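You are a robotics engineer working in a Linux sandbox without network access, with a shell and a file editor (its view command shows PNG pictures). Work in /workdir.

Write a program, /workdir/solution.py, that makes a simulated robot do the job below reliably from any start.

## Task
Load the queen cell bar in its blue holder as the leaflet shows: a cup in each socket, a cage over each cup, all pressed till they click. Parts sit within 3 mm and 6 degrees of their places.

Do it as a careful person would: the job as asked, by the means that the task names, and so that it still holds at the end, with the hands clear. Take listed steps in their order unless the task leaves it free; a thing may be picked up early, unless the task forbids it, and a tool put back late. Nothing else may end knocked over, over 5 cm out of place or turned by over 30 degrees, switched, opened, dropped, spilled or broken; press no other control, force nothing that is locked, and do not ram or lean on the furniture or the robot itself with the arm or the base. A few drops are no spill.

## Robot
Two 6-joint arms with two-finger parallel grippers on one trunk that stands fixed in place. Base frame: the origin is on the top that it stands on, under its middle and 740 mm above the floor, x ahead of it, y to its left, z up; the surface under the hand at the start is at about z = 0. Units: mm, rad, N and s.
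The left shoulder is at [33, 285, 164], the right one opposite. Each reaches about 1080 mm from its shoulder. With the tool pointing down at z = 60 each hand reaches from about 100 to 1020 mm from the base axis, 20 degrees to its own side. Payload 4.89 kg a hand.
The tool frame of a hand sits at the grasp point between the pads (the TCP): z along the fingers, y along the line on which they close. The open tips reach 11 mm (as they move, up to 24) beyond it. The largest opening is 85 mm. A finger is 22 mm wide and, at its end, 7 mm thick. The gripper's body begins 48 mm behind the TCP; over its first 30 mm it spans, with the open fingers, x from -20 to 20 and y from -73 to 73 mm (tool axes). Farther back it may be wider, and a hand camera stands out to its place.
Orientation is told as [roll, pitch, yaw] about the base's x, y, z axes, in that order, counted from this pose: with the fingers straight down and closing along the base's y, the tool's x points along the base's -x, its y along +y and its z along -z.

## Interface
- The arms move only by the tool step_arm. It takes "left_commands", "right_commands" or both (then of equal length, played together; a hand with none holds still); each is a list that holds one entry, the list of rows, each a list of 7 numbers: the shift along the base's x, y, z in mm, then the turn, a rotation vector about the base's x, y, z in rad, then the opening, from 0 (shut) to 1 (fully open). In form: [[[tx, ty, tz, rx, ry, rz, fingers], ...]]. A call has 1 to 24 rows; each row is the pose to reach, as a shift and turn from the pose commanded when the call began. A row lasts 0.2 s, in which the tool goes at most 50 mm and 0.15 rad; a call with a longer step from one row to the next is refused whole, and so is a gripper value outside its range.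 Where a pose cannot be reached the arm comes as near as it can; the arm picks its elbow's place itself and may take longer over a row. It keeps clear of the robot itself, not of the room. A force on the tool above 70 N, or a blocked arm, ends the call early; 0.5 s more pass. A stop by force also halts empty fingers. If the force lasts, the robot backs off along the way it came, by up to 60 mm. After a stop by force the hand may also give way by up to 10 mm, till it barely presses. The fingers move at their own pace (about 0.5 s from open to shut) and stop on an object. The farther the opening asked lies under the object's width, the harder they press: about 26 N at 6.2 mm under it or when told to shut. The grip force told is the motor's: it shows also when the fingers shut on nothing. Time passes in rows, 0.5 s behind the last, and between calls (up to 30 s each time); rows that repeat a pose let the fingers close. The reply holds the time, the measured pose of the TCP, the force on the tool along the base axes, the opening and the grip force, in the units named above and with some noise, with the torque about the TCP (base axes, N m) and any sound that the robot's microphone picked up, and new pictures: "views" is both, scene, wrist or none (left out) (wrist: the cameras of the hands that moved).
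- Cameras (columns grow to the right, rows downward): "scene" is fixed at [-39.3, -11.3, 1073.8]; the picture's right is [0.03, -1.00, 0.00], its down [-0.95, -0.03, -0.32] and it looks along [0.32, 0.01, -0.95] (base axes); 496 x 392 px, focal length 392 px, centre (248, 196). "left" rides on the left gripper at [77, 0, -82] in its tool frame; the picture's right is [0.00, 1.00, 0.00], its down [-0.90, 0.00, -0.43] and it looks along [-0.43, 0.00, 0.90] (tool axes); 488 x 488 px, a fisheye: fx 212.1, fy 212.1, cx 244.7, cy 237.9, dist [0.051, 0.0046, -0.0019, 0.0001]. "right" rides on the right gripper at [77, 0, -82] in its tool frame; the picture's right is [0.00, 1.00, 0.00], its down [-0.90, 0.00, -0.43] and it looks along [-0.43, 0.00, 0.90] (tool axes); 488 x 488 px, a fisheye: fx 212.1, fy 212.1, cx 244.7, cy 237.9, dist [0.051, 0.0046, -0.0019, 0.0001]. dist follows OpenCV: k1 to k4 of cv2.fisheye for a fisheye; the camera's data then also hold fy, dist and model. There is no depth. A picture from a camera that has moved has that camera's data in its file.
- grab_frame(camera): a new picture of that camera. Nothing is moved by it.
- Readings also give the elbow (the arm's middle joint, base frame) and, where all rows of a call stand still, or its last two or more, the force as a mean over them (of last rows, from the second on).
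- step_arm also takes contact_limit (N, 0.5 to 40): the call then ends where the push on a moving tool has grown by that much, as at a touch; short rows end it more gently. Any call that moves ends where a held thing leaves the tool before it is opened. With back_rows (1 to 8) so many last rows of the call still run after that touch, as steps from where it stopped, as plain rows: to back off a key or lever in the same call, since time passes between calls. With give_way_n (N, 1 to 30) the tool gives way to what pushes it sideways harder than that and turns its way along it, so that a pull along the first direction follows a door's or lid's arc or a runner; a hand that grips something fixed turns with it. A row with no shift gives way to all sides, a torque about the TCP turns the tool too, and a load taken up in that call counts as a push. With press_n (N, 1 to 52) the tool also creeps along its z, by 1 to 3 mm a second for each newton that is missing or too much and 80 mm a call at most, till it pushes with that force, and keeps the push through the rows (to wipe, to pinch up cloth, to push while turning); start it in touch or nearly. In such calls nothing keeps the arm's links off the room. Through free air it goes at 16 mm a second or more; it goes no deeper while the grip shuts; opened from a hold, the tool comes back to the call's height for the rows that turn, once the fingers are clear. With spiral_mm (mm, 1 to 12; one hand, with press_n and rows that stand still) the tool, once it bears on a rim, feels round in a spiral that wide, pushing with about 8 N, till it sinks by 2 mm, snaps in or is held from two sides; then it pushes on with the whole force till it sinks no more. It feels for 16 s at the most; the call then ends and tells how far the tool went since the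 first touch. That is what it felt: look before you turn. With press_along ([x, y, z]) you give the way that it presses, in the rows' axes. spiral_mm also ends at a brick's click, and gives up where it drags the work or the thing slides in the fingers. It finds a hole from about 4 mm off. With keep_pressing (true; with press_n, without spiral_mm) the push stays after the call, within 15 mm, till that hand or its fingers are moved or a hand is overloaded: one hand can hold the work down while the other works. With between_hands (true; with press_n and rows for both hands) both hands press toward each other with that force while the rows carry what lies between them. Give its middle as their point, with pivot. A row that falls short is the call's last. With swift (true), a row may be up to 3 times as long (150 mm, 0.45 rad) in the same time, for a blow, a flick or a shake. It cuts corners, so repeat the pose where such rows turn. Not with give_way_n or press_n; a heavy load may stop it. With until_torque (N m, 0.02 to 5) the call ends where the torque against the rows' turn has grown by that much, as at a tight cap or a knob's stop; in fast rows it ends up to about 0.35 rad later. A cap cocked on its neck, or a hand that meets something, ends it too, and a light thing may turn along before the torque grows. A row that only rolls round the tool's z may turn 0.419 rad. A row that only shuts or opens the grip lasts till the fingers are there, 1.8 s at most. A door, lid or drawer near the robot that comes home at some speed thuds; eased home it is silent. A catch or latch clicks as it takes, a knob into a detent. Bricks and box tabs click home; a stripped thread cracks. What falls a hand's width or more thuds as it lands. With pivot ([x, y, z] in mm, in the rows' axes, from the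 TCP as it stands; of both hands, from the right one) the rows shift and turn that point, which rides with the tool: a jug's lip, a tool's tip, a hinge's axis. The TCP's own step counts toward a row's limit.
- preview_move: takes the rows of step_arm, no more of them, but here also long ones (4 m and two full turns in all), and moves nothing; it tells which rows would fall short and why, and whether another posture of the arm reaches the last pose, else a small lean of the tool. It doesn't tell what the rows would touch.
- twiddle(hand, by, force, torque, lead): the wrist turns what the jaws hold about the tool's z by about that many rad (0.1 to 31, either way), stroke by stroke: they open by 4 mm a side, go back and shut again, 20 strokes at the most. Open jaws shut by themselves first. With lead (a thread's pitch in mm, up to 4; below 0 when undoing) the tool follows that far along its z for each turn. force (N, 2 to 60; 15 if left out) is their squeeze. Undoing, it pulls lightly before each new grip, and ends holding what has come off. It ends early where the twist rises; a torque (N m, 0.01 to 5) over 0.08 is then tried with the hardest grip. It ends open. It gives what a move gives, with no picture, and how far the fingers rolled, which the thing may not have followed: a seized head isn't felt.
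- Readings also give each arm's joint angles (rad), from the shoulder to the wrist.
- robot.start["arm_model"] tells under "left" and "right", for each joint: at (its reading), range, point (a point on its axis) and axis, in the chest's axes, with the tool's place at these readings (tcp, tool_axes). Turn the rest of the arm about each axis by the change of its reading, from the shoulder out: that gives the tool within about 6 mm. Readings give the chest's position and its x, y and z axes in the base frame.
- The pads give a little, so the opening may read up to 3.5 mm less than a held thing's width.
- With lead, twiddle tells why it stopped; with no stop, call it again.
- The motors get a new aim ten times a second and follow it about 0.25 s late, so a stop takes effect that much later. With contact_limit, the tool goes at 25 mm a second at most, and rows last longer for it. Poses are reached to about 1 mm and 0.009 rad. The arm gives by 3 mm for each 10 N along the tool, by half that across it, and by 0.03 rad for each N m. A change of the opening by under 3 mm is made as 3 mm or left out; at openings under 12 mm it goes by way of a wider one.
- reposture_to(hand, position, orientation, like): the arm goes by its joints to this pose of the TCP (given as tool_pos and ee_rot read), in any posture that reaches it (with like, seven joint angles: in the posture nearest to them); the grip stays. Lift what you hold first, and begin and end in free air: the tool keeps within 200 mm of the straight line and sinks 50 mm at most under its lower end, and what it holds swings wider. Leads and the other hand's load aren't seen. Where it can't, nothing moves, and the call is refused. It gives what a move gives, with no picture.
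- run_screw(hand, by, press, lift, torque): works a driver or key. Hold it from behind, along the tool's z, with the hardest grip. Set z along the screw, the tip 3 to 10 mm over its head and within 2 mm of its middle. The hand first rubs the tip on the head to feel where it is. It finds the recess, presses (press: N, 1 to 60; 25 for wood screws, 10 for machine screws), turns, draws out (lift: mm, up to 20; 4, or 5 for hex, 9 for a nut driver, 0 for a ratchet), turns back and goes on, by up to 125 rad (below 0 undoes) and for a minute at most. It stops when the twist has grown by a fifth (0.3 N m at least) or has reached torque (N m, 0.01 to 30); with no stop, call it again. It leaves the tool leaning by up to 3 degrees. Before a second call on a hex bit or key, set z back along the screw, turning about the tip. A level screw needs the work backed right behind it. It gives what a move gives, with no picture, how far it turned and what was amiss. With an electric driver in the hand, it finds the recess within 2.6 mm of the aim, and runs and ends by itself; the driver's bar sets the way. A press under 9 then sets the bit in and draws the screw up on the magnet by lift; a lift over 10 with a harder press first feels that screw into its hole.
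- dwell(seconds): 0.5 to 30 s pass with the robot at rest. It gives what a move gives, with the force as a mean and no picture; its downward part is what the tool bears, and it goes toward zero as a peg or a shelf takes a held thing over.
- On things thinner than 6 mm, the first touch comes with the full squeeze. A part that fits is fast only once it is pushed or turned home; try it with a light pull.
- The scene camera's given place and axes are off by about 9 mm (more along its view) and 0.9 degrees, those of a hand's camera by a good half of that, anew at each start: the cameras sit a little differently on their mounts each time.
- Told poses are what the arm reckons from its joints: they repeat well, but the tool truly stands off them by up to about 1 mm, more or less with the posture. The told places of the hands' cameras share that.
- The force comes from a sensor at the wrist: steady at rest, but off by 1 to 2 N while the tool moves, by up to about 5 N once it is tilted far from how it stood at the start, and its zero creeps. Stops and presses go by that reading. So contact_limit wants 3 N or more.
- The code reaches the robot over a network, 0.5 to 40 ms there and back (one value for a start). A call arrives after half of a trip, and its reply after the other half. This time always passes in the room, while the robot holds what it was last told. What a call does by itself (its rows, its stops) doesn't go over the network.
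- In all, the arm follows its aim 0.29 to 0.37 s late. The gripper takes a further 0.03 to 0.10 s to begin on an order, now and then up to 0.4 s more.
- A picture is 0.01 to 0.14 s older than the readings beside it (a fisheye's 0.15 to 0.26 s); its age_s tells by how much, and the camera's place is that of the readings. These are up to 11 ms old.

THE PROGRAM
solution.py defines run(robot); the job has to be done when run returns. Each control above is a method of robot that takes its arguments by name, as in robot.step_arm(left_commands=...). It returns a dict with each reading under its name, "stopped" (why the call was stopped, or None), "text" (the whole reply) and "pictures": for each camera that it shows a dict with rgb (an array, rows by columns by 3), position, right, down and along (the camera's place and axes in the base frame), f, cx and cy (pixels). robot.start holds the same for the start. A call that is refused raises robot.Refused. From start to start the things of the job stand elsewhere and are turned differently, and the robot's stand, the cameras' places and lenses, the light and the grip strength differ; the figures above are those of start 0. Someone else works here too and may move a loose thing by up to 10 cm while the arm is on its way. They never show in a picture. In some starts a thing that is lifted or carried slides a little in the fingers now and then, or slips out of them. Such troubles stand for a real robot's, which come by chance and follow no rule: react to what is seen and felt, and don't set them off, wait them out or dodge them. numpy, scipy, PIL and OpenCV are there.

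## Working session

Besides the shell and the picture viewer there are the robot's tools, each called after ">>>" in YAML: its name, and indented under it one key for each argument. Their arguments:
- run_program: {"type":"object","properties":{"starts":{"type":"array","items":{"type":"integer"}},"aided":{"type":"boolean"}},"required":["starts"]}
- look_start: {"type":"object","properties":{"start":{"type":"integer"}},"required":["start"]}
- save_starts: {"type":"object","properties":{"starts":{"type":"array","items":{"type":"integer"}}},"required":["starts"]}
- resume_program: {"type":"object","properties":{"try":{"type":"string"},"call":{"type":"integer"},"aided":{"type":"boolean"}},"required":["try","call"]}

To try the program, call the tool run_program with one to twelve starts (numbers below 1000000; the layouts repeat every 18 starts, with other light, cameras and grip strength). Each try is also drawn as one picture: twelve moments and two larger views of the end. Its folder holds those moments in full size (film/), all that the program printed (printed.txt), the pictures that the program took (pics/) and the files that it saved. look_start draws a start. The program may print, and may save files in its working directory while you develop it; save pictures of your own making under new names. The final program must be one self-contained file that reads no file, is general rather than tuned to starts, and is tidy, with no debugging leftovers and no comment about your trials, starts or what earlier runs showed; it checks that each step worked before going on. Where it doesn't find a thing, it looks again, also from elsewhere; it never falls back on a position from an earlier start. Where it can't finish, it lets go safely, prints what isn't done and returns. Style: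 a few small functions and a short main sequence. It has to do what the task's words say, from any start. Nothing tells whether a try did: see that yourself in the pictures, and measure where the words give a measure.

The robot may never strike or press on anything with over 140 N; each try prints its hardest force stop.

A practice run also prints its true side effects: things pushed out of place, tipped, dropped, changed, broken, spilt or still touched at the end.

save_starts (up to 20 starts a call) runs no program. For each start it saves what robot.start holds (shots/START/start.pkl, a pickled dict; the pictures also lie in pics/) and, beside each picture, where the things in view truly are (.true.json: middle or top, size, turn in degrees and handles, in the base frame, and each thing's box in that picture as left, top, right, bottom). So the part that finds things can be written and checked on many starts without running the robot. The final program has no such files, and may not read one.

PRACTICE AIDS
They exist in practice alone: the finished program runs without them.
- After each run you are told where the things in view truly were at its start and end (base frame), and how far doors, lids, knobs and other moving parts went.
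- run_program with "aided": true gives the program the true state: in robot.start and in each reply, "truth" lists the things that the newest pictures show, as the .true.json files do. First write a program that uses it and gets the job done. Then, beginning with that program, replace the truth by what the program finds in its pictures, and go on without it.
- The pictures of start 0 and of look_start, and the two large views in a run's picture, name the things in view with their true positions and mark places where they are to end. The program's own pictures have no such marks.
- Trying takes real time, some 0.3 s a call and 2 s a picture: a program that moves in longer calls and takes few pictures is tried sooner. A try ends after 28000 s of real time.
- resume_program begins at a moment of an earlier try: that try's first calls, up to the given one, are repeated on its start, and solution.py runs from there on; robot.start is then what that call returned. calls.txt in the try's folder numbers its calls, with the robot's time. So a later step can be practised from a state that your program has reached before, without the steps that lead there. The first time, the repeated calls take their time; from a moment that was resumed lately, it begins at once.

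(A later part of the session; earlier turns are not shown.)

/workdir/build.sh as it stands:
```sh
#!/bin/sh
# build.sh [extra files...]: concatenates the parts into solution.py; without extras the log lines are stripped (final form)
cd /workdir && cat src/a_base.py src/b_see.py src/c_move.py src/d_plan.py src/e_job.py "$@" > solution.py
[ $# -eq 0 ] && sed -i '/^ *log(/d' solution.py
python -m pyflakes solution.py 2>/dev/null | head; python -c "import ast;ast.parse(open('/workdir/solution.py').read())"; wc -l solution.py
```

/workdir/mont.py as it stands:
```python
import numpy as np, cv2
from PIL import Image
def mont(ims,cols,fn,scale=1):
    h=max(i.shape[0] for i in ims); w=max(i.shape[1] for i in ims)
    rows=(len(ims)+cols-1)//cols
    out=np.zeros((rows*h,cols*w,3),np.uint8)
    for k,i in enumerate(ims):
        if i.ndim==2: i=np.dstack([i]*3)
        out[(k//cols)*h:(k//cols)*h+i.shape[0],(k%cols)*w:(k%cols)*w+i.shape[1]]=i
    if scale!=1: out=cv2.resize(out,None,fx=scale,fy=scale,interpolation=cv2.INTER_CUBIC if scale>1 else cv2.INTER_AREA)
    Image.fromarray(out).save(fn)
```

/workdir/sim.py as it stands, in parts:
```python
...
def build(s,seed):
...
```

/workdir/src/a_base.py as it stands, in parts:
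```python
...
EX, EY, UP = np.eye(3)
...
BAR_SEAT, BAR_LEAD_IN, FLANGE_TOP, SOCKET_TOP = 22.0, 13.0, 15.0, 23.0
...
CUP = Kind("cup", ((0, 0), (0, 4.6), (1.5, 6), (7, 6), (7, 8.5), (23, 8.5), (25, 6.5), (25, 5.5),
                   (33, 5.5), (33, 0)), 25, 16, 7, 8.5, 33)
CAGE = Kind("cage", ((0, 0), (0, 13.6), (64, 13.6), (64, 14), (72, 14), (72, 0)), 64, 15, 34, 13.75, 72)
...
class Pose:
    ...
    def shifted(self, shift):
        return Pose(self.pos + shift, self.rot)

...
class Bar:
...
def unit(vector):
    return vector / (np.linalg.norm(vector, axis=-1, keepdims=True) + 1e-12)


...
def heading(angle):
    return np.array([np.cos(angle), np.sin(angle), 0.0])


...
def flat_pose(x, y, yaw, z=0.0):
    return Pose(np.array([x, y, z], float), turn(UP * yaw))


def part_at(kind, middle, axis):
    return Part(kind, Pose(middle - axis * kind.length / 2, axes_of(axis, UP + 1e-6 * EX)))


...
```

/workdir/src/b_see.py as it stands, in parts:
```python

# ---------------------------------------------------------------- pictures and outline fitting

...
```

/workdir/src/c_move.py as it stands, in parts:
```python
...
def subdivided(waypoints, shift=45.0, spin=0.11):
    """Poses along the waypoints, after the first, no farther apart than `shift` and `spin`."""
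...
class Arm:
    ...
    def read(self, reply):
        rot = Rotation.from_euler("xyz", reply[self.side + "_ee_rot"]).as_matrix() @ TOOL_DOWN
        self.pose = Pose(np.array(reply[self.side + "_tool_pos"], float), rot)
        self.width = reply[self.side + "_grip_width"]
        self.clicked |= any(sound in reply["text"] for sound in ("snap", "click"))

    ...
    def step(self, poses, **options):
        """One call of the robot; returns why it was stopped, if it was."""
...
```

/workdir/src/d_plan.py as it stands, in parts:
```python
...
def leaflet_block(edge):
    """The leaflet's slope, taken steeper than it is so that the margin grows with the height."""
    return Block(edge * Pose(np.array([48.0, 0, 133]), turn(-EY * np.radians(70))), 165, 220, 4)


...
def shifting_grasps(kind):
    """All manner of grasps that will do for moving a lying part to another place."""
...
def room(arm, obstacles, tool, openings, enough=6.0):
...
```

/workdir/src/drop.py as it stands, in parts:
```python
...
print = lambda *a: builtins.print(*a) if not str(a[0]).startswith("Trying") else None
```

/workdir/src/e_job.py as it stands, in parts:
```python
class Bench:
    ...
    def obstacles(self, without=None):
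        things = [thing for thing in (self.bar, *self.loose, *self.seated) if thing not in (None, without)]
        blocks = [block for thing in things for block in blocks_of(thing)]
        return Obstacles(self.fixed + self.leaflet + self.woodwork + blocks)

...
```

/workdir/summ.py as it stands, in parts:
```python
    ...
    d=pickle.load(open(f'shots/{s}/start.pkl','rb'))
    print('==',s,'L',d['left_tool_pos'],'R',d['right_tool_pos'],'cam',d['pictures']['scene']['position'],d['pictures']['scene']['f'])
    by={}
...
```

>>> run_program:
  starts: [324,325,326,327,328,329,330,331]
  aided: true

```text
start 324: the program ran to its end; ended at 1562 s after 709 calls; force stops 0; side effects: none; picture: runs/036_start324/film.png
truly, at the start (base frame, mm): cell bar middle [156.0, 237.0, 12.0], turned 88.0 degrees; queen cell cup middle [326.0, 260.0, 9.0], turned -59.0 degrees; roller cage middle [209.0, 130.0, 14.0], turned -30.0 degrees; queen cell cup middle [430.0, 204.0, 9.0], turned 94.0 degrees; roller cage middle [169.0, -257.0, 14.0], turned -124.0 degrees; queen cell cup middle [300.0, 105.0, 21.0], turned -46.0 degrees; roller cage middle [167.0, 38.0, 14.0], turned -125.0 degrees; queen cell cup middle [293.0, 476.0, 9.0], turned 130.0 degrees; roller cage middle [438.0, -222.0, 14.0], turned 58.0 degrees; queen cell cup middle [415.0, 297.0, 9.0], turned -29.0 degrees; roller cage middle [173.0, -364.0, 14.0], turned -123.0 degrees; cell bar leaflet middle [579.0, 96.0, 133.0], turned -93.0 degrees; cage rack middle [272.0, -208.0, 11.0], turned -108.0 degrees; cup rack middle [340.0, 355.0, 10.0], turned -90.0 degrees
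truly, at the end (base frame, mm): cell bar middle [341.0, 91.0, 34.0], turned 90.0 degrees; queen cell cup middle [462.0, -21.0, 9.0], turned 44.0 degrees; roller cage middle [209.0, 130.0, 14.0], turned -30.0 degrees; queen cell cup middle [341.0, 1.0, 55.0], turned -64.0 degrees; roller cage middle [169.0, -257.0, 14.0], turned -124.0 degrees; queen cell cup middle [341.0, 46.0, 55.0], turned 94.0 degrees; roller cage middle [167.0, 38.0, 14.0], turned -125.0 degrees; queen cell cup middle [341.0, 91.0, 55.0], turned -26.0 degrees; roller cage middle [438.0, -222.0, 14.0], turned 58.0 degrees; queen cell cup middle [341.0, 136.0, 55.0], turned 48.0 degrees; roller cage middle [173.0, -364.0, 14.0], turned -123.0 degrees; cup rack middle [340.0, 355.0, 10.0], turned -90.0 degrees; frame bottom bar middle [370.0, 675.0, 25.0], turned -90.0 degrees; frame top bar middle [310.0, 675.0, 30.0], turned -90.0 degrees; bar rest middle [340.0, 675.0, 10.0], turned -90.0 degrees
Not done: cup 5, cage 1, cage 2, cage 3, cage 4, cage 5

start 325: the program ran to its end; ended at 1512 s after 691 calls; force stops 0; side effects: none; picture: runs/036_start325/film.png
truly, at the start (base frame, mm): cell bar middle [120.0, 53.0, 12.0], turned 107.0 degrees; queen cell cup middle [324.0, 454.0, 9.0], turned -94.0 degrees; roller cage middle [470.0, -42.0, 14.0], turned 164.0 degrees; queen cell cup middle [237.0, 199.0, 9.0], turned -54.0 degrees; roller cage middle [144.0, -104.0, 14.0], turned 87.0 degrees; queen cell cup middle [334.0, 403.0, 9.0], turned 27.0 degrees; roller cage middle [414.0, -121.0, 14.0], turned -81.0 degrees; queen cell cup middle [260.0, 110.0, 9.0], turned 4.0 degrees; roller cage middle [335.0, -327.0, 14.0], turned 7.0 degrees; queen cell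 cup middle [320.0, 31.0, 21.0], turned 93.0 degrees; roller cage middle [389.0, -288.0, 24.0], turned 66.0 degrees; cell bar leaflet middle [586.0, -23.0, 133.0], turned -96.0 degrees; cage rack middle [371.0, -228.0, 11.0], turned -83.0 degrees
truly, at the end (base frame, mm): cell bar middle [340.0, 40.0, 34.0], turned 90.0 degrees; queen cell cup middle [340.0, -50.0, 55.0], turned 101.0 degrees; roller cage middle [340.0, -50.0, 73.0], turned -69.0 degrees; roller cage middle [340.0, 85.0, 73.0], turned -111.0 degrees; roller cage middle [340.0, 130.0, 73.0], turned -63.0 degrees; roller cage middle [340.0, -5.0, 73.0], turned -74.0 degrees; roller cage middle [340.0, 40.0, 73.0], turned -85.0 degrees; frame bottom bar middle [370.0, 625.0, 25.0], turned -90.0 degrees; frame top bar middle [310.0, 625.0, 30.0], turned -90.0 degrees; bar rest middle [340.0, 625.0, 10.0], turned -90.0 degrees; cup rack middle [340.0, 305.0, 10.0], turned -90.0 degrees; cage rack middle [369.0, -229.0, 11.0], turned -82.0 degrees
The cell bar is loaded.

start 326: the program ran to its end; ended at 1777 s after 865 calls; force stops 0; side effects: none; picture: runs/036_start326/film.png
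truly, at the start (base frame, mm): cell bar middle [242.0, 42.0, 12.0], turned -90.0 degrees; queen cell cup middle [260.0, 365.0, 9.0], turned -110.0 degrees; roller cage middle [136.0, 82.0, 14.0], turned -52.0 degrees; queen cell cup middle [333.0, 421.0, 9.0], turned -136.0 degrees; roller cage middle [373.0, 113.0, 26.0], turned 177.0 degrees; queen cell cup middle [169.0, 216.0, 9.0], turned -32.0 degrees; roller cage middle [176.0, -98.0, 14.0], turned -102.0 degrees; queen cell cup middle [420.0, 130.0, 9.0], turned -62.0 degrees; roller cage middle [469.0, -306.0, 14.0], turned -102.0 degrees; queen cell cup middle [255.0, 208.0, 9.0], turned 110.0 degrees; roller cage middle [312.0, -179.0, 14.0], turned -62.0 degrees; cell bar leaflet middle [582.0, 40.0, 133.0], turned -87.0 degrees; cage rack middle [396.0, -209.0, 11.0], turned -86.0 degrees; cup rack middle [367.0, 325.0, 10.0], turned -93.0 degrees
truly, at the end (base frame, mm): cell bar middle [340.0, 40.0, 34.0], turned -90.0 degrees; roller cage middle [340.0, -5.0, 73.0], turned -68.0 degrees; roller cage middle [340.0, -50.0, 73.0], turned -6.0 degrees; queen cell cup middle [340.0, -50.0, 55.0], turned 139.0 degrees; roller cage middle [340.0, 130.0, 73.0], turned -98.0 degrees; roller cage middle [340.0, 85.0, 73.0], turned -118.0 degrees; roller cage middle [340.0, 40.0, 73.0], turned 51.0 degrees; frame bottom bar middle [370.0, 625.0, 25.0], turned -90.0 degrees; frame top bar middle [310.0, 625.0, 30.0], turned -90.0 degrees; cup rack middle [367.0, 325.0, 10.0], turned -93.0 degrees; bar rest middle [340.0, 625.0, 10.0], turned -90.0 degrees; cage rack middle [396.0, -209.0, 11.0], turned -86.0 degrees
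The cell bar is loaded.

start 327: the program ran to its end; ended at 1682 s after 773 calls; force stops 0; side effects: none; picture: runs/036_start327/film.png
truly, at the start (base frame, mm): cell bar middle [134.0, -110.0, 12.0], turned 86.0 degrees; queen cell cup middle [456.0, 195.0, 9.0], turned -166.0 degrees; roller cage middle [206.0, -74.0, 14.0], turned -147.0 degrees; queen cell cup middle [344.0, 55.0, 21.0], turned -116.0 degrees; roller cage middle [444.0, -264.0, 14.0], turned 131.0 degrees; queen cell cup middle [180.0, 111.0, 9.0], turned 49.0 degrees; roller cage middle [341.0, -126.0, 20.0], turned -89.0 degrees; queen cell cup middle [233.0, 217.0, 9.0], turned 39.0 degrees; roller cage middle [451.0, -1.0, 14.0], turned -6.0 degrees; queen cell cup middle [253.0, 42.0, 9.0], turned 15.0 degrees; roller cage middle [355.0, -337.0, 14.0], turned 45.0 degrees; cell bar leaflet middle [608.0, 96.0, 133.0], turned -91.0 degrees; cage rack middle [340.0, -225.0, 11.0], turned -90.0 degrees; cup rack middle [340.0, 305.0, 10.0], turned -90.0 degrees
truly, at the end (base frame, mm): cell bar middle [340.0, 40.0, 34.0], turned 90.0 degrees; queen cell cup middle [340.0, 130.0, 55.0], turned 58.0 degrees; roller cage middle [340.0, 130.0, 73.0], turned -121.0 degrees; queen cell cup middle [340.0, -50.0, 55.0], turned 60.0 degrees; roller cage middle [340.0, 40.0, 73.0], turned -97.0 degrees; queen cell cup middle [340.0, 40.0, 55.0], turned 39.0 degrees; roller cage middle [340.0, -50.0, 73.0], turned -95.0 degrees; queen cell cup middle [340.0, 85.0, 55.0], turned 41.0 degrees; roller cage middle [340.0, -5.0, 73.0], turned -56.0 degrees; queen cell cup middle [340.0, -5.0, 55.0], turned -159.0 degrees; roller cage middle [340.0, 85.0, 73.0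], turned -130.0 degrees; frame bottom bar middle [370.0, 625.0, 25.0], turned -90.0 degrees; frame top bar middle [310.0, 625.0, 30.0], turned -90.0 degrees; bar rest middle [340.0, 625.0, 10.0], turned -90.0 degrees; cup rack middle [340.0, 305.0, 10.0], turned -90.0 degrees; cage rack middle [340.0, -225.0, 11.0], turned -90.0 degrees
The cell bar is loaded.

start 328: the program ran to its end; ended at 1513 s after 717 calls; force stops 0; side effects: none; picture: runs/036_start328/film.png
truly, at the start (base frame, mm): cell bar middle [103.0, -159.0, 12.0], turned -77.0 degrees; queen cell cup middle [250.0, 396.0, 9.0], turned 44.0 degrees; roller cage middle [243.0, -141.0, 14.0], turned 167.0 degrees; queen cell cup middle [466.0, 153.0, 9.0], turned 173.0 degrees; roller cage middle [448.0, -304.0, 14.0], turned 101.0 degrees; queen cell cup middle [422.0, 320.0, 9.0], turned 76.0 degrees; roller cage middle [456.0, -238.0, 14.0], turned 32.0 degrees; queen cell cup middle [214.0, 287.0, 9.0], turned -78.0 degrees; roller cage middle [273.0, -40.0, 14.0], turned 104.0 degrees; queen cell cup middle [423.0, 260.0, 9.0], turned -54.0 degrees; roller cage middle [423.0, 10.0, 14.0], turned 179.0 degrees; cell bar leaflet middle [609.0, 33.0, 133.0], turned -93.0 degrees; cage rack middle [340.0, -225.0, 11.0], turned -90.0 degrees; cup rack middle [340.0, 305.0, 10.0], turned -90.0 degrees
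truly, at the end (base frame, mm): cell bar middle [340.0, 39.0, 34.0], turned -90.0 degrees; queen cell cup middle [340.0, 39.0, 55.0], turned -179.0 degrees; roller cage middle [340.0, 129.0, 73.0], turned -139.0 degrees; queen cell cup middle [340.0, -6.0, 55.0], turned -165.0 degrees; roller cage middle [340.0, 39.0, 73.0], turned -82.0 degrees; roller cage middle [340.0, 84.0, 73.0], turned -100.0 degrees; queen cell cup middle [340.0, -51.0, 55.0], turned 122.0 degrees; roller cage middle [340.0, -51.0, 73.0], turned -124.0 degrees; queen cell cup middle [340.0, 84.0, 55.0], turned 176.0 degrees; roller cage middle [340.0, -6.0, 73.0], turned 58.0 degrees; frame bottom bar middle [370.0, 625.0, 25.0], turned -90.0 degrees; frame top bar middle [310.0, 625.0, 30.0], turned -90.0 degrees; bar rest middle [340.0, 625.0, 10.0], turned -90.0 degrees; cup rack middle [340.0, 305.0, 10.0], turned -90.0 degrees; cage rack middle [340.0, -225.0, 11.0], turned -90.0 degrees
The cell bar is loaded.

start 329: the program ran to its end; ended at 1649 s after 806 calls; force stops 0; side effects: none; picture: runs/036_start329/film.png
truly, at the start (base frame, mm): cell bar middle [136.0, 42.0, 12.0], turned -94.0 degrees; queen cell cup middle [252.0, 269.0, 9.0], turned 62.0 degrees; roller cage middle [459.0, -99.0, 14.0], turned -121.0 degrees; queen cell cup middle [223.0, 353.0, 9.0], turned 63.0 degrees; roller cage middle [228.0, -250.0, 14.0], turned -107.0 degrees; queen cell cup middle [467.0, 244.0, 9.0], turned -150.0 degrees; roller cage middle [465.0, -273.0, 14.0], turned 23.0 degrees; queen cell cup middle [185.0, 252.0, 9.0], turned -55.0 degrees; roller cage middle [233.0, -305.0, 14.0], turned -162.0 degrees; queen cell cup middle [302.0, 13.0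, 21.0], turned 95.0 degrees; roller cage middle [459.0, -212.0, 14.0], turned -180.0 degrees; cell bar leaflet middle [599.0, 40.0, 133.0], turned -90.0 degrees; cage rack middle [330.0, -224.0, 11.0], turned -91.0 degrees; cup rack middle [340.0, 305.0, 10.0], turned -90.0 degrees
truly, at the end (base frame, mm): cell bar middle [340.0, 40.0, 34.0], turned -90.0 degrees; roller cage middle [340.0, 40.0, 73.0], turned -127.0 degrees; roller cage middle [340.0, 85.0, 73.0], turned -48.0 degrees; queen cell cup middle [340.0, -50.0, 55.0], turned 74.0 degrees; roller cage middle [340.0, 130.0, 73.0], turned -89.0 degrees; roller cage middle [340.0, -50.0, 73.0], turned 7.0 degrees; roller cage middle [340.0, -5.0, 73.0], turned -68.0 degrees; frame bottom bar middle [370.0, 625.0, 25.0], turned -90.0 degrees; frame top bar middle [310.0, 625.0, 30.0], turned -90.0 degrees; bar rest middle [340.0, 625.0, 10.0], turned -90.0 degrees; cup rack middle [340.0, 305.0, 10.0], turned -90.0 degrees; cage rack middle [330.0, -224.0, 11.0], turned -91.0 degrees
The cell bar is loaded.

start 330: the program ran to its end; ended at 2317 s after 1060 calls; force stops 0; side effects: cb cage on the floor; picture: runs/036_start330/film.png
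truly, at the start (base frame, mm): cell bar middle [135.0, -11.0, 12.0], turned 72.0 degrees; queen cell cup middle [409.0, 34.0, 9.0], turned -164.0 degrees; roller cage middle [449.0, 65.0, 14.0], turned -80.0 degrees; queen cell cup middle [391.0, 409.0, 9.0], turned 29.0 degrees; roller cage middle [196.0, -224.0, 14.0], turned -117.0 degrees; queen cell cup middle [156.0, 180.0, 9.0], turned -126.0 degrees; roller cage middle [490.0, -205.0, 14.0], turned 6.0 degrees; queen cell cup middle [435.0, 205.0, 9.0], turned 47.0 degrees; roller cage middle [290.0, 57.0, 26.0], turned 149.0 degrees; queen cell cup middle [417.0, 103.0, 9.0], turned -5.0 degrees; roller cage middle [192.0, 10.0, 14.0], turned 138.0 degrees; cell bar leaflet middle [602.0, 8.0, 133.0], turned -91.0 degrees; cage rack middle [401.0, -274.0, 11.0], turned -62.0 degrees; cup rack middle [340.0, 305.0, 10.0], turned -90.0 degrees
truly, at the end (base frame, mm): cell bar middle [340.0, 39.0, 34.0], turned 90.0 degrees; queen cell cup middle [340.0, 129.0, 55.0], turned 41.0 degrees; roller cage middle [340.0, 39.0, 73.0], turned 84.0 degrees; queen cell cup middle [340.0, 84.0, 55.0], turned 104.0 degrees; roller cage middle [340.0, 84.0, 73.0], turned 154.0 degrees; queen cell cup middle [341.0, -51.0, 55.0], turned -82.0 degrees; roller cage middle [341.0, -6.0, 73.0], turned 20.0 degrees; queen cell cup middle [341.0, -6.0, 55.0], turned 99.0 degrees; roller cage middle [340.0, 129.0, 73.0], turned -70.0 degrees; queen cell cup middle [340.0, 39.0, 55.0], turned -93.0 degrees; frame bottom bar middle [370.0, 625.0, 25.0], turned -90.0 degrees; frame top bar middle [310.0, 625.0, 30.0], turned -90.0 degrees; bar rest middle [340.0, 625.0, 10.0], turned -90.0 degrees; cup rack middle [340.0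, 305.0, 10.0], turned -90.0 degrees; cage rack middle [401.0, -274.0, 11.0], turned -62.0 degrees
Not done: cage 5

start 331: the program ran to its end; ended at 904 s after 435 calls; force stops 0; side effects: none; picture: runs/036_start331/film.png
truly, at the start (base frame, mm): cell bar middle [109.0, 166.0, 12.0], turned -104.0 degrees; queen cell cup middle [286.0, 463.0, 9.0], turned 151.0 degrees; roller cage middle [211.0, 201.0, 14.0], turned 56.0 degrees; queen cell cup middle [208.0, 452.0, 9.0], turned 134.0 degrees; roller cage middle [380.0, 40.0, 14.0], turned 152.0 degrees; queen cell cup middle [457.0, 371.0, 9.0], turned -95.0 degrees; roller cage middle [438.0, -68.0, 14.0], turned -7.0 degrees; queen cell cup middle [292.0, 106.0, 21.0], turned -40.0 degrees; roller cage middle [419.0, -308.0, 14.0], turned 153.0 degrees; queen cell cup middle [404.0, 152.0, 9.0], turned 109.0 degrees; roller cage middle [143.0, -143.0, 14.0], turned 39.0 degrees; cell bar leaflet middle [558.0, 32.0, 133.0], turned -90.0 degrees; cage rack middle [353.0, -216.0, 11.0], turned -61.0 degrees; cup rack middle [351.0, 336.0, 10.0], turned -124.0 degrees
truly, at the end (base frame, mm): cell bar middle [220.0, 44.0, 21.0], turned 152.0 degrees; queen cell cup middle [286.0, 463.0, 9.0], turned 151.0 degrees; roller cage middle [155.0, 233.0, 14.0], turned -32.0 degrees; queen cell cup middle [208.0, 452.0, 9.0], turned 134.0 degrees; roller cage middle [380.0, 40.0, 14.0], turned 152.0 degrees; queen cell cup middle [457.0, 371.0, 9.0], turned -95.0 degrees; roller cage middle [438.0, -68.0, 14.0], turned -7.0 degrees; queen cell cup middle [156.0, -34.0, 9.0], turned 97.0 degrees; roller cage middle [419.0, -308.0, 14.0], turned 153.0 degrees; queen cell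 cup middle [404.0, 152.0, 9.0], turned 109.0 degrees; roller cage middle [143.0, -143.0, 14.0], turned 39.0 degrees; cup rack middle [351.0, 336.0, 10.0], turned -124.0 degrees; frame bottom bar middle [320.0, 675.0, 25.0], turned -90.0 degrees; frame top bar middle [260.0, 675.0, 30.0], turned -90.0 degrees; bar rest middle [290.0, 675.0, 10.0], turned -90.0 degrees; cage rack middle [353.0, -216.0, 11.0], turned -61.0 degrees
Not done: the bar, cup 1, cup 2, cup 3, cup 4, cup 5, cage 1, cage 2, cage 3, cage 4, cage 5
```

```bash
cd /workdir; for r in 324 331; do echo == $r; grep -n "DROP\|SETBACK\|MISSED\|FALSE\|^bar\|^move\|Trace" runs/036_start$r/log.txt | tail -28 | cut -c1-190; done
```

```text
== 324
121:move right 10.1 [218.7  -51.57   8.5 ] tool [-0.55  0.33 -0.77] [ 0.66 -0.39 -0.64] to [339.87  44.64  38.02] [-0.13 -0.75 -0.64] 31.0
134:move left 10.1 [293.35 476.39   8.5 ] tool [-0.43  0.51 -0.74] [-0.48  0.57  0.67] to [468.25 384.29   9.5 ] [-0.33 -0.58 -0.74] 31.0
138:move left 10.1 [293.01 475.78   8.5 ] tool [-0.43  0.51 -0.74] [-0.48  0.57  0.67] to [468.25 384.29   9.5 ] [-0.33 -0.58 -0.74] 31.0
142:DROP cup [433.9 379.1  71. ]
143:SETBACK the thing slipped out of the fingers
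161:move left 9.6 [473.9  414.22   8.5 ] tool [-0.49 -0.42 -0.77] [-0.58 -0.5   0.64] to [339.98  89.64  38.  ] [ 0.77 -0.   -0.64] 31.0
165:move left 9.7 [472.79 413.86   8.5 ] tool [-0.48 -0.43 -0.77] [-0.57 -0.51  0.64] to [339.98  89.64  38.  ] [ 0.77 -0.   -0.64] 31.0
178:move left 10.1 [414.83 296.74   8.5 ] tool [-0. -0. -1.] [-0.87  0.49 -0.  ] to [460.  338.5   9.5] [-0.  0. -1.] 24.0
183:move left 10.1 [414.56 296.44   8.5 ] tool [-0. -0. -1.] [-0.87  0.49 -0.  ] to [460.  338.5   9.5] [-0.  0. -1.] 24.0
187:DROP cup [444.5 332.3  55.9]
188:SETBACK the thing slipped out of the fingers
205:move left 7.2 [441.09 328.79   8.5 ] tool [-0.6  -0.56 -0.57] [-0.42 -0.39  0.82] to [340.09 134.64  37.98] [-0.29 -0.5  -0.82] 25.0
209:move left 6.5 [441.  329.3   8.5] tool [-0.61 -0.55 -0.57] [-0.43 -0.38  0.82] to [340.09 134.64  37.98] [-0.29 -0.5  -0.82] 25.0
225:move left 5.1 [325.56 259.74   8.5 ] tool [-0. -0. -1.] [ 0.52 -0.86  0.  ] to [468.25 310.71   9.5 ] [-0. -0. -1.] 24.0
229:move left 4.4 [325.67 260.22   8.5 ] tool [-0. -0. -1.] [ 0.52 -0.85 -0.  ] to [468.25 310.71   9.5 ] [-0. -0. -1.] 24.0
231:SETBACK the fingers met something on the way down
247:move left 5.2 [325.63 259.76   8.5 ] tool [-0. -0. -1.] [-0.51  0.86 -0.  ] to [234.29 -41.75   9.5 ] [-0.  0. -1.] 24.0
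251:move left 5.4 [325.64 259.58   8.5 ] tool [-0. -0. -1.] [-0.51  0.86  0.  ] to [234.29 -41.75   9.5 ] [-0.  0. -1.] 24.0
256:move left 11.1 [220.  -50.    9.5] tool [ 0.56  0.32 -0.77] [-0.66 -0.38 -0.64] to [340.2  179.64  37.96] [-0.38 -0.66 -0.64] 31.0
261:move left 9.5 [220.75 -48.59   8.5 ] tool [ 0.56  0.32 -0.77] [-0.66 -0.38 -0.64] to [340.2  179.64  37.96] [-0.38 -0.66 -0.64] 31.0
265:DROP cup [388.7   0.2 120.2]
266:SETBACK the thing slipped out of the fingers
289:SETBACK nothing can be got at
309:SETBACK nothing can be got at
329:SETBACK nothing can be got at
349:SETBACK nothing can be got at
369:SETBACK nothing can be got at
389:SETBACK nothing can be got at
== 331
32:FALSE cage [ 136.21 -148.44   13.75] shots 0
33:move left 9.1 [291.21 106.09  21.61] tool [ 0.23 -0.2  -0.95] [-0.71  0.63 -0.31] to [198.25  39.29   9.5 ] [-0.19 -0.32 -0.93] 24.0
40:move left 8.7 [291.87 106.16  21.4 ] tool [ 0.27 -0.23 -0.94] [-0.71  0.61 -0.35] to [198.25  39.29   9.5 ] [-0.19 -0.32 -0.93] 24.0
45:move left 10.7 [107.88 165.87  12.  ] tool [ 0.06  0.25 -0.97] [-0.23 -0.94 -0.26] to [289.65  90.    22.  ] [ 0.   -0.26 -0.97] 54
48:bar [108.7  166.43   0.63] [0.24 0.97 0.01] 0.9771863117870723
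50:move left 10.6 [108.7  166.43  12.  ] tool [ 0.06  0.25 -0.97] [-0.23 -0.94 -0.26] to [289.65  90.    22.  ] [ 0.   -0.26 -0.97] 54
54:DROP bar [255.5  91.3 103.3]
55:SETBACK the thing slipped out of the fingers
68:bar [224.42  91.23  15.46] [-0.9   0.44 -0.09] 0.8613013698630136
80:move left 12.0 [223.57  91.98  27.41] tool [ 0.07 -0.06 -1.  ] [-0.9   0.44 -0.09] to [289.65  90.    22.  ] [-0. -0. -1.] 54
83:bar [224.75  91.55  15.31] [-0.9   0.43 -0.09] 0.9571428571428572
86:move left 12.0 [223.97  92.53  27.25] tool [ 0.06 -0.08 -0.99] [-0.9   0.43 -0.09] to [289.65  90.    22.  ] [-0. -0. -1.] 54
91:SETBACK the thing slipped out of the fingers
104:bar [242.61  79.23  16.29] [-0.81  0.57 -0.14] 0.9511400651465798
116:move left 12.0 [241.24  80.17  28.17] tool [ 0.11 -0.08 -0.99] [-0.81  0.57 -0.14] to [289.65  90.    22.  ] [-0. -0. -1.] 54
119:bar [243.61  79.47  17.37] [-0.81  0.57 -0.14] 0.987603305785124
122:move left 12.0 [242.21  80.42  29.25] tool [ 0.12 -0.08 -0.99] [-0.81  0.57 -0.14] to [289.65  90.    22.  ] [-0. -0. -1.] 54
127:SETBACK the thing slipped out of the fingers
140:bar [220.99  45.71  26.07] [-0.88  0.46 -0.1 ] 0.3011844331641286
141:SETBACK the bar was not found
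154:bar [220.63  42.6   22.95] [-0.88  0.46 -0.09] 0.2932692307692308
155:SETBACK the bar was not found
168:bar [471.49 -63.04  11.42] [-0.01  1.   -0.  ] 0.32547169811320753
169:SETBACK the bar was not found
182:bar [222.22  46.35  17.86] [-0.88  0.46 -0.08] 0.3519061583577713
183:SETBACK the bar was not found
196:bar [220.77  44.55  21.49] [-0.88  0.46 -0.07] 0.29115853658536583
197:SETBACK the bar was not found
```

```bash
cd /workdir && sed -n 78,130p runs/036_start331/log.txt | grep -v "part \|shot" | cut -c1-220; echo; sed -n 266,290p runs/036_start324/log.txt | grep -v shot | cut -c1-200; cat ov.py | head -40
```

```text
surveyed 10 bar [224.42  91.23  15.46] leaflet [462.  32.   0.] [(array([352., 336.]), 20), (array([ 352., -216.]), 10), (array([ 582., -556.]), 10), (array([ 448., -554.]), 45)]
move left 12.0 [223.57  91.98  27.41] tool [ 0.07 -0.06 -1.  ] [-0.9   0.44 -0.09] to [289.65  90.    22.  ] [-0. -0. -1.] 54
bar [224.75  91.55  15.31] [-0.9   0.43 -0.09] 0.9571428571428572
move left 12.0 [223.97  92.53  27.25] tool [ 0.06 -0.08 -0.99] [-0.9   0.43 -0.09] to [289.65  90.    22.  ] [-0. -0. -1.] 54
  #155 t337 {'contact_limit': 5} [223.7, 93.0, 41.8] F [-0.1, 0.1, -0.3] w 54.0 []
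  at grasp [-0.46 -0.81 -0.41]
  gripped 37.2
  #159 t344 {} [252.5, 89.3, 95.2] F [0.0, 0.0, 0.1] w 26.0 ['stopped in row 12 (left hand): the held thing left the tool; the commanded pose is now the measured one']
SETBACK the thing slipped out of the fingers
bar [242.61  79.23  16.29] [-0.81  0.57 -0.14] 0.9511400651465798
surveyed 10 bar [242.61  79.23  16.29] leaflet [462.  34.   0.] [(array([352., 336.]), 20), (array([ 352., -216.]), 10), (array([ 476.85, -550.94]), 45), (array([290., 633.]), 45)]
move left 12.0 [241.24  80.17  28.17] tool [ 0.11 -0.08 -0.99] [-0.81  0.57 -0.14] to [289.65  90.    22.  ] [-0. -0. -1.] 54
bar [243.61  79.47  17.37] [-0.81  0.57 -0.14] 0.987603305785124
move left 12.0 [242.21  80.42  29.25] tool [ 0.12 -0.08 -0.99] [-0.81  0.57 -0.14] to [289.65  90.    22.  ] [-0. -0. -1.] 54
  #216 t477 {'contact_limit': 5} [240.9, 81.2, 43.8] F [0.1, 0.7, -0.1] w 54.0 []
  at grasp [-0.41 -0.64  0.45]
  gripped 36.0
  #220 t483 {} [246.8, 81.3, 94.1] F [-0.5, 0.2, -0.8] w 27.2 ['stopped in row 7 (left hand): the held thing left the tool; the commanded pose is now the measured one']
SETBACK the thing slipped out of the fingers

SETBACK the thing slipped out of the fingers
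   part cage [209.07 128.92  14.53] [-0.87  0.5   0.  ] 0.98
   part cage [ 437.89 -222.35   14.17] [-0.53 -0.85 -0.  ] 0.97
   part cage [ 169.13 -257.05   14.98] [ 0.56  0.83 -0.01] 0.95
   part cage [ 172.81 -364.27   14.4 ] [ 0.84 -0.54 -0.01] 0.92
   part cup [461.99 -21.82   9.14] [-0.7   0.71 -0.01] 0.91
   part cage [166.34  37.92  14.39] [0.58 0.82 0.01] 0.86
surveyed 6 bar [339.98  89.63  22.  ] leaflet [482. 100.   0.] [(array([340., 354.]), 20), (array([ 272., -210.]), 10), (array([ 584., -558.]), 10)]
  #493 t1040 {'contact_limit': 5} [340.8, 179.5, 109.1] F [0.0, 0.6, -0.1] w 0.0 []
  #494 t1044 {'contact_limit': 4} [341.1, 179.3, 91.1] F [-0.2, 1.0, 0.2] w 0.0 []
  top [ 0.98 -0.26 -4.1 ] False
SETBACK nothing can be got at
import sys,re,glob,pickle
log=lambda *a:0
exec(''.join(open(f'src/{f}.py').read() for f in('a_base','b_see','c_move','d_plan')))
from mont import mont
np.set_printoptions(precision=2,suppress=True,linewidth=170)
def shot(run,i): return pickle.load(open(glob.glob(f'runs/{run}*/shot%03d.pkl'%i)[0],'rb'))
def view(s): return View(s['pic'],Pose(s['p'],s['R']),s['w'],s['mount'])
def holds(run):
    L=open(glob.glob(f'runs/{run}*/log.txt')[0]).read().split('\n'); out=[]
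    for i,l in enumerate(L):
        if l.startswith('  hold'):
            s=shot(run,int([k for k in L[:i] if k.startswith('  shot')][-1].split()[1])); a,b=re.findall(r'\[(.*?)\]',l.split('grasp')[1])[:2]
            g=Pose(np.array(a.split(),float),turn(np.array(b.split(','),float)))
            v=view(s); v.tool=Pose(np.zeros(3),np.eye(3)); v.clear[:]=True
            out.append((v,Bar(g.inverse()) if s['w']>32 else Part(CUP if s['w']<20 else CAGE,g.inverse()),s))
    return out
def draw(v,things,half=70,k=3,centre=None):
    u,w=(v.project(things[0].middle) if centre is None else np.array(centre)).astype(int)
    im=np.pad(v.rgb,((half,half),(half,half),(0,0)))[w:w+2*half,u:u+2*half]
    im=cv2.resize((255*(im.clip(0,255)/255)**0.7).astype(np.uint8),None,fx=k,fy=k,interpolation=cv2.INTER_CUBIC)
    for t,c in zip(things,((255,0,255),(0,255,255))):
        eye=t.pose.inverse()(v.camera().pos)
        pts=bar_outline(eye)[0] if isinstance(t,Bar) else turned_outline(t.kind.profile,eye,t.kind.colour_change)[0]
        for p in (v.project(t.pose(pts))-[u-half,w-half]+.5)*k-.5: cv2.circle(im,tuple(np.round(p).astype(int).tolist()),1,c,-1)
    return im
if __name__=='__main__':
    H=holds(sys.argv[1]); ids=[int(a) for a in sys.argv[2:]]
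    mont([draw(H[i][0],[H[i][1]],half=80 if H[i][1].kind is CAGE else 48,k=2.5 if H[i][1].kind is CAGE else 4.17) for i in ids],3,'v/a.png')
```

View /workdir/runs/036_start331/film.png

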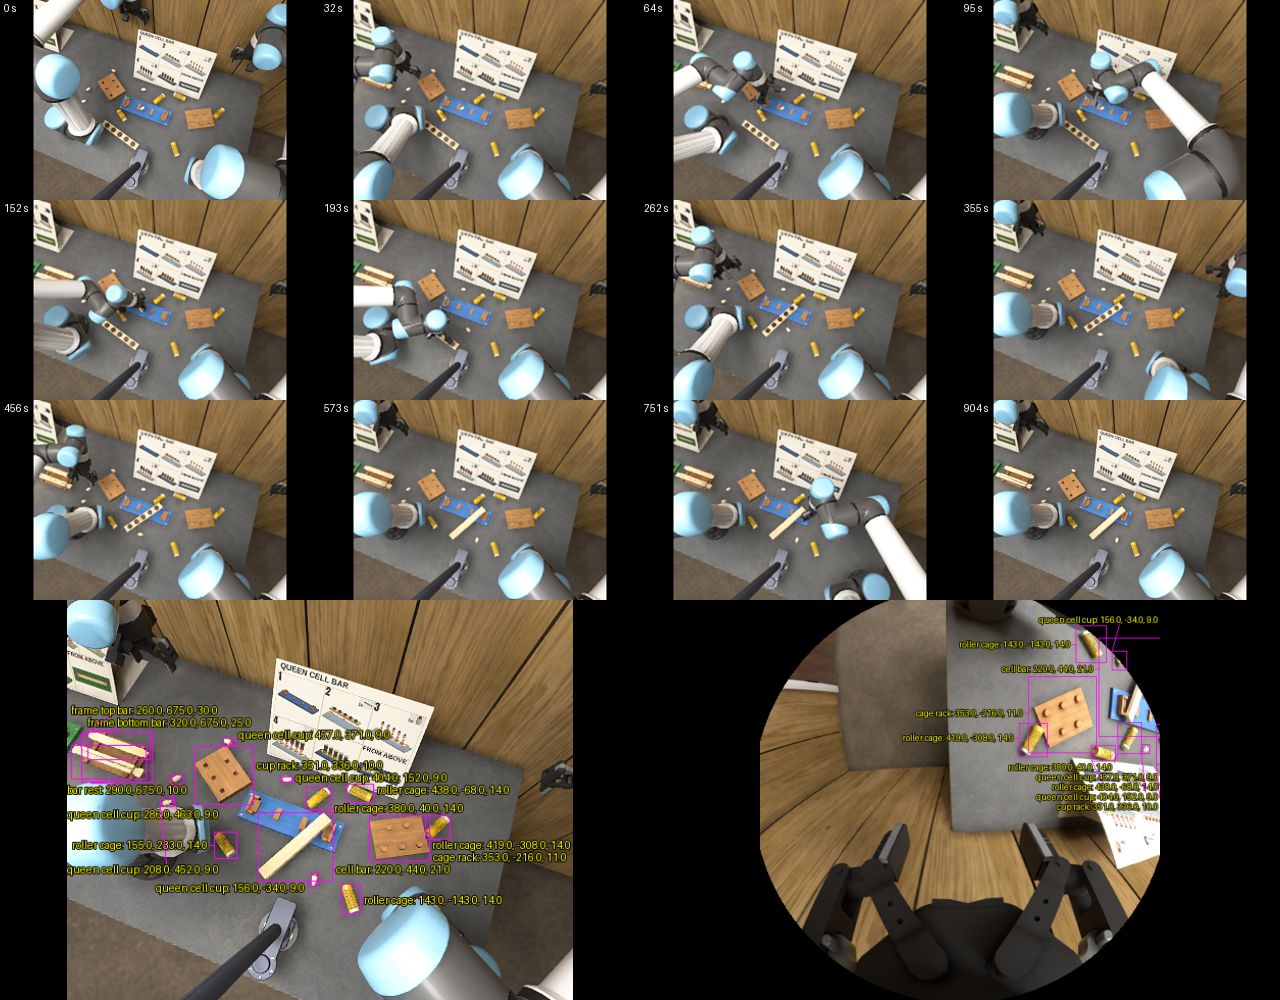

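```bash
cd /workdir && cat sim.py | head -60; cat t_slip.py
```

```text
"""Planner-only dry run on the true layouts (random part directions)."""
import sys,json,pickle,time
VERB='-v' in sys.argv
log=(lambda *a:print(*a)) if VERB else (lambda *a:0)
exec(''.join(open(f'src/{f}.py').read() for f in('a_base','b_see','c_move','d_plan','e_job')))
np.set_printoptions(precision=1,suppress=True,linewidth=170)
def things(s):
    th={}
    for c in ['scene','left','right']:
        for t in json.load(open(f'shots/{s}/pics/000_{c}.true.json'))['things']: th[(t['name'],tuple(t['centre']))]=t
    import glob,os
    extra=[pickle.load(open(f,'rb')) for f in sorted(glob.glob(f'runs/01[12]_start{s}/shot00[0-7].pkl'))]
    if os.path.exists(f'data/s{s}.pkl'):
        d=pickle.load(open(f'data/s{s}.pkl','rb')); extra+=d if isinstance(d,list) else []
    for e in extra:
        for t in (e.get('truth') if isinstance(e,dict) else None) or []:
            if not any(k[0]==t['name'] and gap(np.array(k[1]),t['centre'])<15 for k in th): th[(t['name'],tuple(t['centre']))]=t
    return list(th.values())
def build(s,seed):
    rng=np.random.default_rng(seed); T=things(s)
    class R: start=pickle.load(open(f'shots/{s}/start.pkl','rb')); Refused=KeyError
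    b=Bench(R); get=lambda n:[t for t in T if t['name']==n]
    fp=lambda t,d=90:flat_pose(*t['centre'][:2],np.radians(t['yaw']+d))
    if not get('cell bar') or not get('cage rack'): return None
    H=[(t['centre'][0],t['centre'][1]+d) for n,d in(('cup rack',-265),('cage rack',265)) for t in get(n) if t['centre'][0] in(290,340) and t['centre'][1]+d in(-10,40,90)]
    if not H: H=[{10:(290,90),16:(290,40),2:(340,40)}.get(s,(290,40))]
    if not get('cup rack'): T.append(dict(name='cup rack',centre=[H[0][0],H[0][1]+265,10],yaw=-90))
    b.holder=flat_pose(*H[0],0)
    b.fixed+=[box_block(b.holder,box) for box in (PLATE,*SUPPORTS,*POCKETS,NEXT_STATION)]
    for a in b.arms: a.wall=b.holder.pos[0]+WALL
    b.leaflet=[leaflet_block(fp(get('cell bar leaflet')[0])*flat_pose(-96.5,0,0))]
    cr=fp(get('cage rack')[0])
    b.woodwork=[Block(fp(get('cup rack')[0]),55,75,20),Block(cr,55,75,10)]+[Block(flat_pose(*p[:2],0),11,11,22,11) for p in cr(np.array(RACK_SPOTS))]
    b.bar=Bar(fp(get('cell bar')[0]))
    for t in get('queen cell cup')+get('roller cage'):
        k=CUP if 'cup' in t['name'] else CAGE; m=np.array(t['centre'],float)
        if m[2]<k.radius+2: m[2]=k.radius
        opts=[part_at(k,m,heading(np.radians(t['yaw']+a))) for a in rng.permutation([0,90,180,270])]
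        def cl(p):
            pts=p.pose([(0,y*k.radius,z*k.length) for y in(-.8,0,.8) for z in(0,.25,.5,.75,1)])
            return min(b.obstacles().clearance(np.column_stack([pts,np.zeros(len(pts))])),1)
        b.loose.append(max(opts,key=cl))
    while sum(p.kind is CUP for p in b.loose)<5: b.loose.append(part_at(CUP,np.array([230,470,8.5]),EX))
    b.surveyed=True
    return b
def _step(self,poses,**o): self.pose=poses[-1]
Arm.step=_step; Arm.can_follow=lambda s,w:all(s.side_room(s.shape(p,(s.opening,)))[0]>-3 for p in w); Arm.look=lambda s:None
def _grip(s,o): s.opening=o; s.width=o+8
Arm.grip=_grip
def survey(b): b.surveyed=True
def inspect(b,arm,thing,near): close_views(b,arm,thing,near); return thing
def press_home(b,arm,p): return 0
stats=[]; peaks=[]
_mv=Arm.move
def _move(s,*w,**k):
    if s.task and len(w)>3: peaks.append((s.task.thing.__class__.__name__=='Part' and s.task.thing.kind.name[:2] or 'bar',[int(p.pos[2]) for p in w[1:-2]]))
    _mv(s,*w,**k)
Arm.move=_move
_ld=lay_down
def lay_down(b,arm,goal):
import sys,glob,pickle,re,numpy as np
np.set_printoptions(precision=0,suppress=True)
for run in sorted(glob.glob('runs/02[0-9]_*')+glob.glob('runs/03*')):
    if not re.search(sys.argv[1] if sys.argv[1:] else '',run): continue
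    try: L=open(run+'/log.txt').read().split('\n')
    except Exception: continue
    ld=lambda i:pickle.load(open(run+'/shot%03d.pkl'%i,'rb'))
    parts=lambda ids:{(t['name'][-4:],tuple(t['centre'])):t for i in ids for t in ld(i)['truth'] or [] if t['name'] in('roller cage','queen cell cup','cell bar')}
    seen={}; 
    for i,l in enumerate(L):
        if l.startswith('  shot'): last=int(l.split()[1])
        if l.startswith('move'): mv=l
        if l.startswith('SETBACK the thing slipped'):
            ev=L[i-1]
            before=parts(range(0,last+1)); after=parts([int(k.split()[1]) for k in L[i:i+30] if k.startswith('  shot')][:8])
            new=[k for k in after if all(np.linalg.norm(np.subtract(k[1],b[1]))>4 for b in before if b[0]==k[0]) and not(k[1][2] in(55,73,34))]
            a=[np.array(x.split(),float) for x in re.findall(r'\[(.*?)\]',mv)]
            m=re.findall(r'\[([-\d., ]+)\]',ev)
            at=np.array(m[0].split(',') if ',' in m[0] else m[0].split(),float) if m else None
            print(run[5:],'DROP' if 'DROP' in ev else '    ','from',a[0],'to',a[3],'at',at,'->',[(k[0],tuple(map(int,k[1])),round(np.hypot(*(np.array(k[1])-at)[:2]))) for k in new])
```

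```bash
cd /workdir && grep -n "DROP\|SETBACK\|MISSED\|FALSE" runs/036_start330/log.txt | cut -c1-150 | tail -16; for r in runs/036_*; do echo $r drops $(grep -c DROP $r/log.txt) slips $(grep -c "left the tool" $r/log.txt) other $(grep SETBACK $r/log.txt | grep -vc slipped) $(grep -i -h "hardest" $r/printed.txt $r/log.txt | tail -1 | cut -c1-100); done
```

```text
420:MISSED roller cage [394.0, 568.0, -726.0] tilt 90 holder [  55.76  527.68 -726.06] shots 102
442:SETBACK no cage is in sight
452:MISSED roller cage [394.0, 568.0, -726.0] tilt 90 holder [  55.76  527.68 -726.06] shots 112
453:SETBACK no cage is in sight
467:MISSED roller cage [394.0, 568.0, -726.0] tilt 90 holder [  55.76  527.68 -726.06] shots 120
468:SETBACK no cage is in sight
482:MISSED roller cage [394.0, 568.0, -726.0] tilt 90 holder [  55.76  527.68 -726.06] shots 132
483:SETBACK no cage is in sight
497:MISSED roller cage [394.0, 568.0, -726.0] tilt 90 holder [  55.76  527.68 -726.06] shots 144
498:SETBACK no cage is in sight
512:MISSED roller cage [394.0, 568.0, -726.0] tilt 90 holder [  55.76  527.68 -726.06] shots 156
513:SETBACK no cage is in sight
527:MISSED roller cage [394.0, 568.0, -726.0] tilt 90 holder [  55.76  527.68 -726.06] shots 168
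528:SETBACK no cage is in sight
542:MISSED roller cage [394.0, 568.0, -726.0] tilt 90 holder [  55.76  527.68 -726.06] shots 180
543:SETBACK no cage is in sight
runs/036_start324 drops 4 slips 0 other 7
runs/036_start325 drops 5 slips 0 other 0
runs/036_start326 drops 6 slips 0 other 2
runs/036_start327 drops 6 slips 0 other 0
runs/036_start328 drops 3 slips 3 other 0
runs/036_start329 drops 4 slips 1 other 1
runs/036_start330 drops 5 slips 1 other 8
runs/036_start331 drops 1 slips 2 other 5
```

```bash
cd /workdir && cat > t_near.py <<'EOF'
import sys
src=open('sim.py').read().split("def _step")[0]
exec(src)
b=build(0,0); b.loose=[]; b.bar=Bar(b.holder*flat_pose(0,0,0,BAR_SEAT))
b.leaflet=[leaflet_block(flat_pose(482,100,np.radians(-3)))]
ob=b.obstacles()
for kind in (CUP,CAGE):
  for d in (0,5,10,20):
    row=[]
    for yaw in range(0,180,30):
        ax=heading(np.radians(yaw)); ext=abs(ax[0])*kind.length/2+abs(ax[1])*kind.radius
        p=part_at(kind,np.array([482-6-ext-d,-21,kind.radius]),ax)
        best=max((room(a,ob,p.pose*g.tool,(g.opening,g.width)),i) for a in b.arms for i,g in enumerate(shifting_grasps(kind)))
        row.append(round(best[0],1))
    print(kind.name,d,row)
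p=part_at(CUP,np.array([462,-21.8,8.5]),unit(np.array([-.7,.71,0])))
r=sorted(((room(a,ob,p.pose*g.tool,(g.opening,g.width)),a.side,g.opening,(p.pose*g.tool).axis) for a in b.arms for g in shifting_grasps(CUP)),key=lambda t:-t[0])[:5]
for x in r: print(x)
EOF
python3 t_near.py
```

```text
cup 0 [np.float64(5.6), np.float64(5.2), np.float64(-0.3), np.float64(-6.1), np.float64(-0.3), np.float64(5.8)]
cup 5 [6.0, 6.0, np.float64(3.7), np.float64(-4.4), np.float64(5.5), 6.0]
cup 10 [6.0, 6.0, 6.0, np.float64(5.0), np.float64(5.9), 6.0]
cup 20 [6.0, 6.0, 6.0, 6.0, 6.0, 6.0]
cage 0 [6.0, 6.0, 6.0, np.float64(5.5), 6.0, 6.0]
cage 5 [6.0, 6.0, 6.0, 6.0, 6.0, 6.0]
cage 10 [6.0, 6.0, 6.0, 6.0, 6.0, 6.0]
cage 20 [6.0, 6.0, 6.0, 6.0, 6.0, 6.0]
(np.float64(-0.714571683797336), 'right', 24.0, array([ 0.7, -0.3, -0.7]))
(np.float64(-3.242217555097637), 'right', 31.0, array([ 0.7, -0.3, -0.7]))
(np.float64(-3.832388342507018), 'right', 24.0, array([ 0.6, -0.6, -0.6]))
(np.float64(-5.316284041202142), 'right', 24.0, array([ 0.6, -0.6, -0.6]))
(np.float64(-6.3526461537712375), 'right', 24.0, array([ 0.7, -0.3, -0.7]))
```

```bash
cd /workdir && sed -n 153,161p runs/036_start331/calls.txt; cat > src/x2.py <<'EOF'


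def run(robot):
    from PIL import Image
    arm = Arm(robot, "left")
    arm.opening = 28.0
    for k in range(3):
        r = robot.grab_frame(camera="left")
        Image.fromarray(r["pictures"]["left"]["rgb"]).save("hold%d.png" % k)
        r = robot.dwell(seconds=0.5)
        print(r["left_tool_pos"], r["left_contact_force"], r["left_moment"], r["left_grip_width"], r["left_grip_force"])
        if k < 2:
            print(arm.step(subdivided([arm.pose, arm.pose.shifted(UP * 30)], 25.0)))
EOF
./build.sh src/dev.py src/x2.py
```

```text
153 328.7 s preview_move
154 333.8 s step_arm
155 336.9 s step_arm
156 337.9 s step_arm
157 339.0 s step_arm
158 341.2 s step_arm
159 344.0 s step_arm
160 348.7 s step_arm
161 350.4 s step_arm
1449 solution.py
```

>>> resume_program:
  try: "036_start331"
  call: 158
  aided: true

```text
start 331: the program ran to its end; ended at 347 s after 8 calls; force stops 0; side effects: none; picture: runs/037_start331/film.png
truly, at the start (base frame, mm): cell bar middle [109.0, 166.0, 12.0], turned -104.0 degrees; queen cell cup middle [286.0, 463.0, 9.0], turned 151.0 degrees; roller cage middle [211.0, 201.0, 14.0], turned 56.0 degrees; queen cell cup middle [208.0, 452.0, 9.0], turned 134.0 degrees; roller cage middle [380.0, 40.0, 14.0], turned 152.0 degrees; queen cell cup middle [457.0, 371.0, 9.0], turned -95.0 degrees; roller cage middle [438.0, -68.0, 14.0], turned -7.0 degrees; queen cell cup middle [292.0, 106.0, 21.0], turned -40.0 degrees; roller cage middle [419.0, -308.0, 14.0], turned 153.0 degrees; queen cell cup middle [404.0, 152.0, 9.0], turned 109.0 degrees; roller cage middle [143.0, -143.0, 14.0], turned 39.0 degrees; cell bar leaflet middle [558.0, 32.0, 133.0], turned -90.0 degrees; cage rack middle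 [353.0, -216.0, 11.0], turned -61.0 degrees; cup rack middle [351.0, 336.0, 10.0], turned -124.0 degrees
truly, at the end (base frame, mm): cell bar middle [227.0, 82.0, 22.0], turned 177.0 degrees; roller cage middle [155.0, 233.0, 14.0], turned -32.0 degrees; queen cell cup middle [208.0, 452.0, 9.0], turned 134.0 degrees; roller cage middle [380.0, 40.0, 14.0], turned 152.0 degrees; queen cell cup middle [457.0, 371.0, 9.0], turned -95.0 degrees; roller cage middle [438.0, -68.0, 14.0], turned -7.0 degrees; queen cell cup middle [179.0, 1.0, 9.0], turned 24.0 degrees; roller cage middle [419.0, -308.0, 14.0], turned 153.0 degrees; queen cell cup middle [404.0, 152.0, 9.0], turned 109.0 degrees; roller cage middle [143.0, -143.0, 14.0], turned 39.0 degrees; cup rack middle [351.0, 336.0, 10.0], turned -124.0 degrees; cell bar leaflet middle [558.0, 32.0, 133.0], turned -90.0 degrees; cage rack middle [353.0, -216.0, 11.0], turned -61.0 degrees
[222.8, 92.9, 39.9] [-0.3, 0.1, 0.8] [0.04, 0.02, 0.0] 37.2 27.7
None
[222.5, 93.1, 70.2] [-0.2, 0.0, -0.6] [-0.01, -0.02, 0.0] 36.8 27.6
stopped in row 2 (left hand): the held thing left the tool; the commanded pose is now the measured one
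[222.6, 93.1, 100.4] [0.0, -0.1, -0.3] [-0.01, 0.0, 0.0] 28.8 0.0
```

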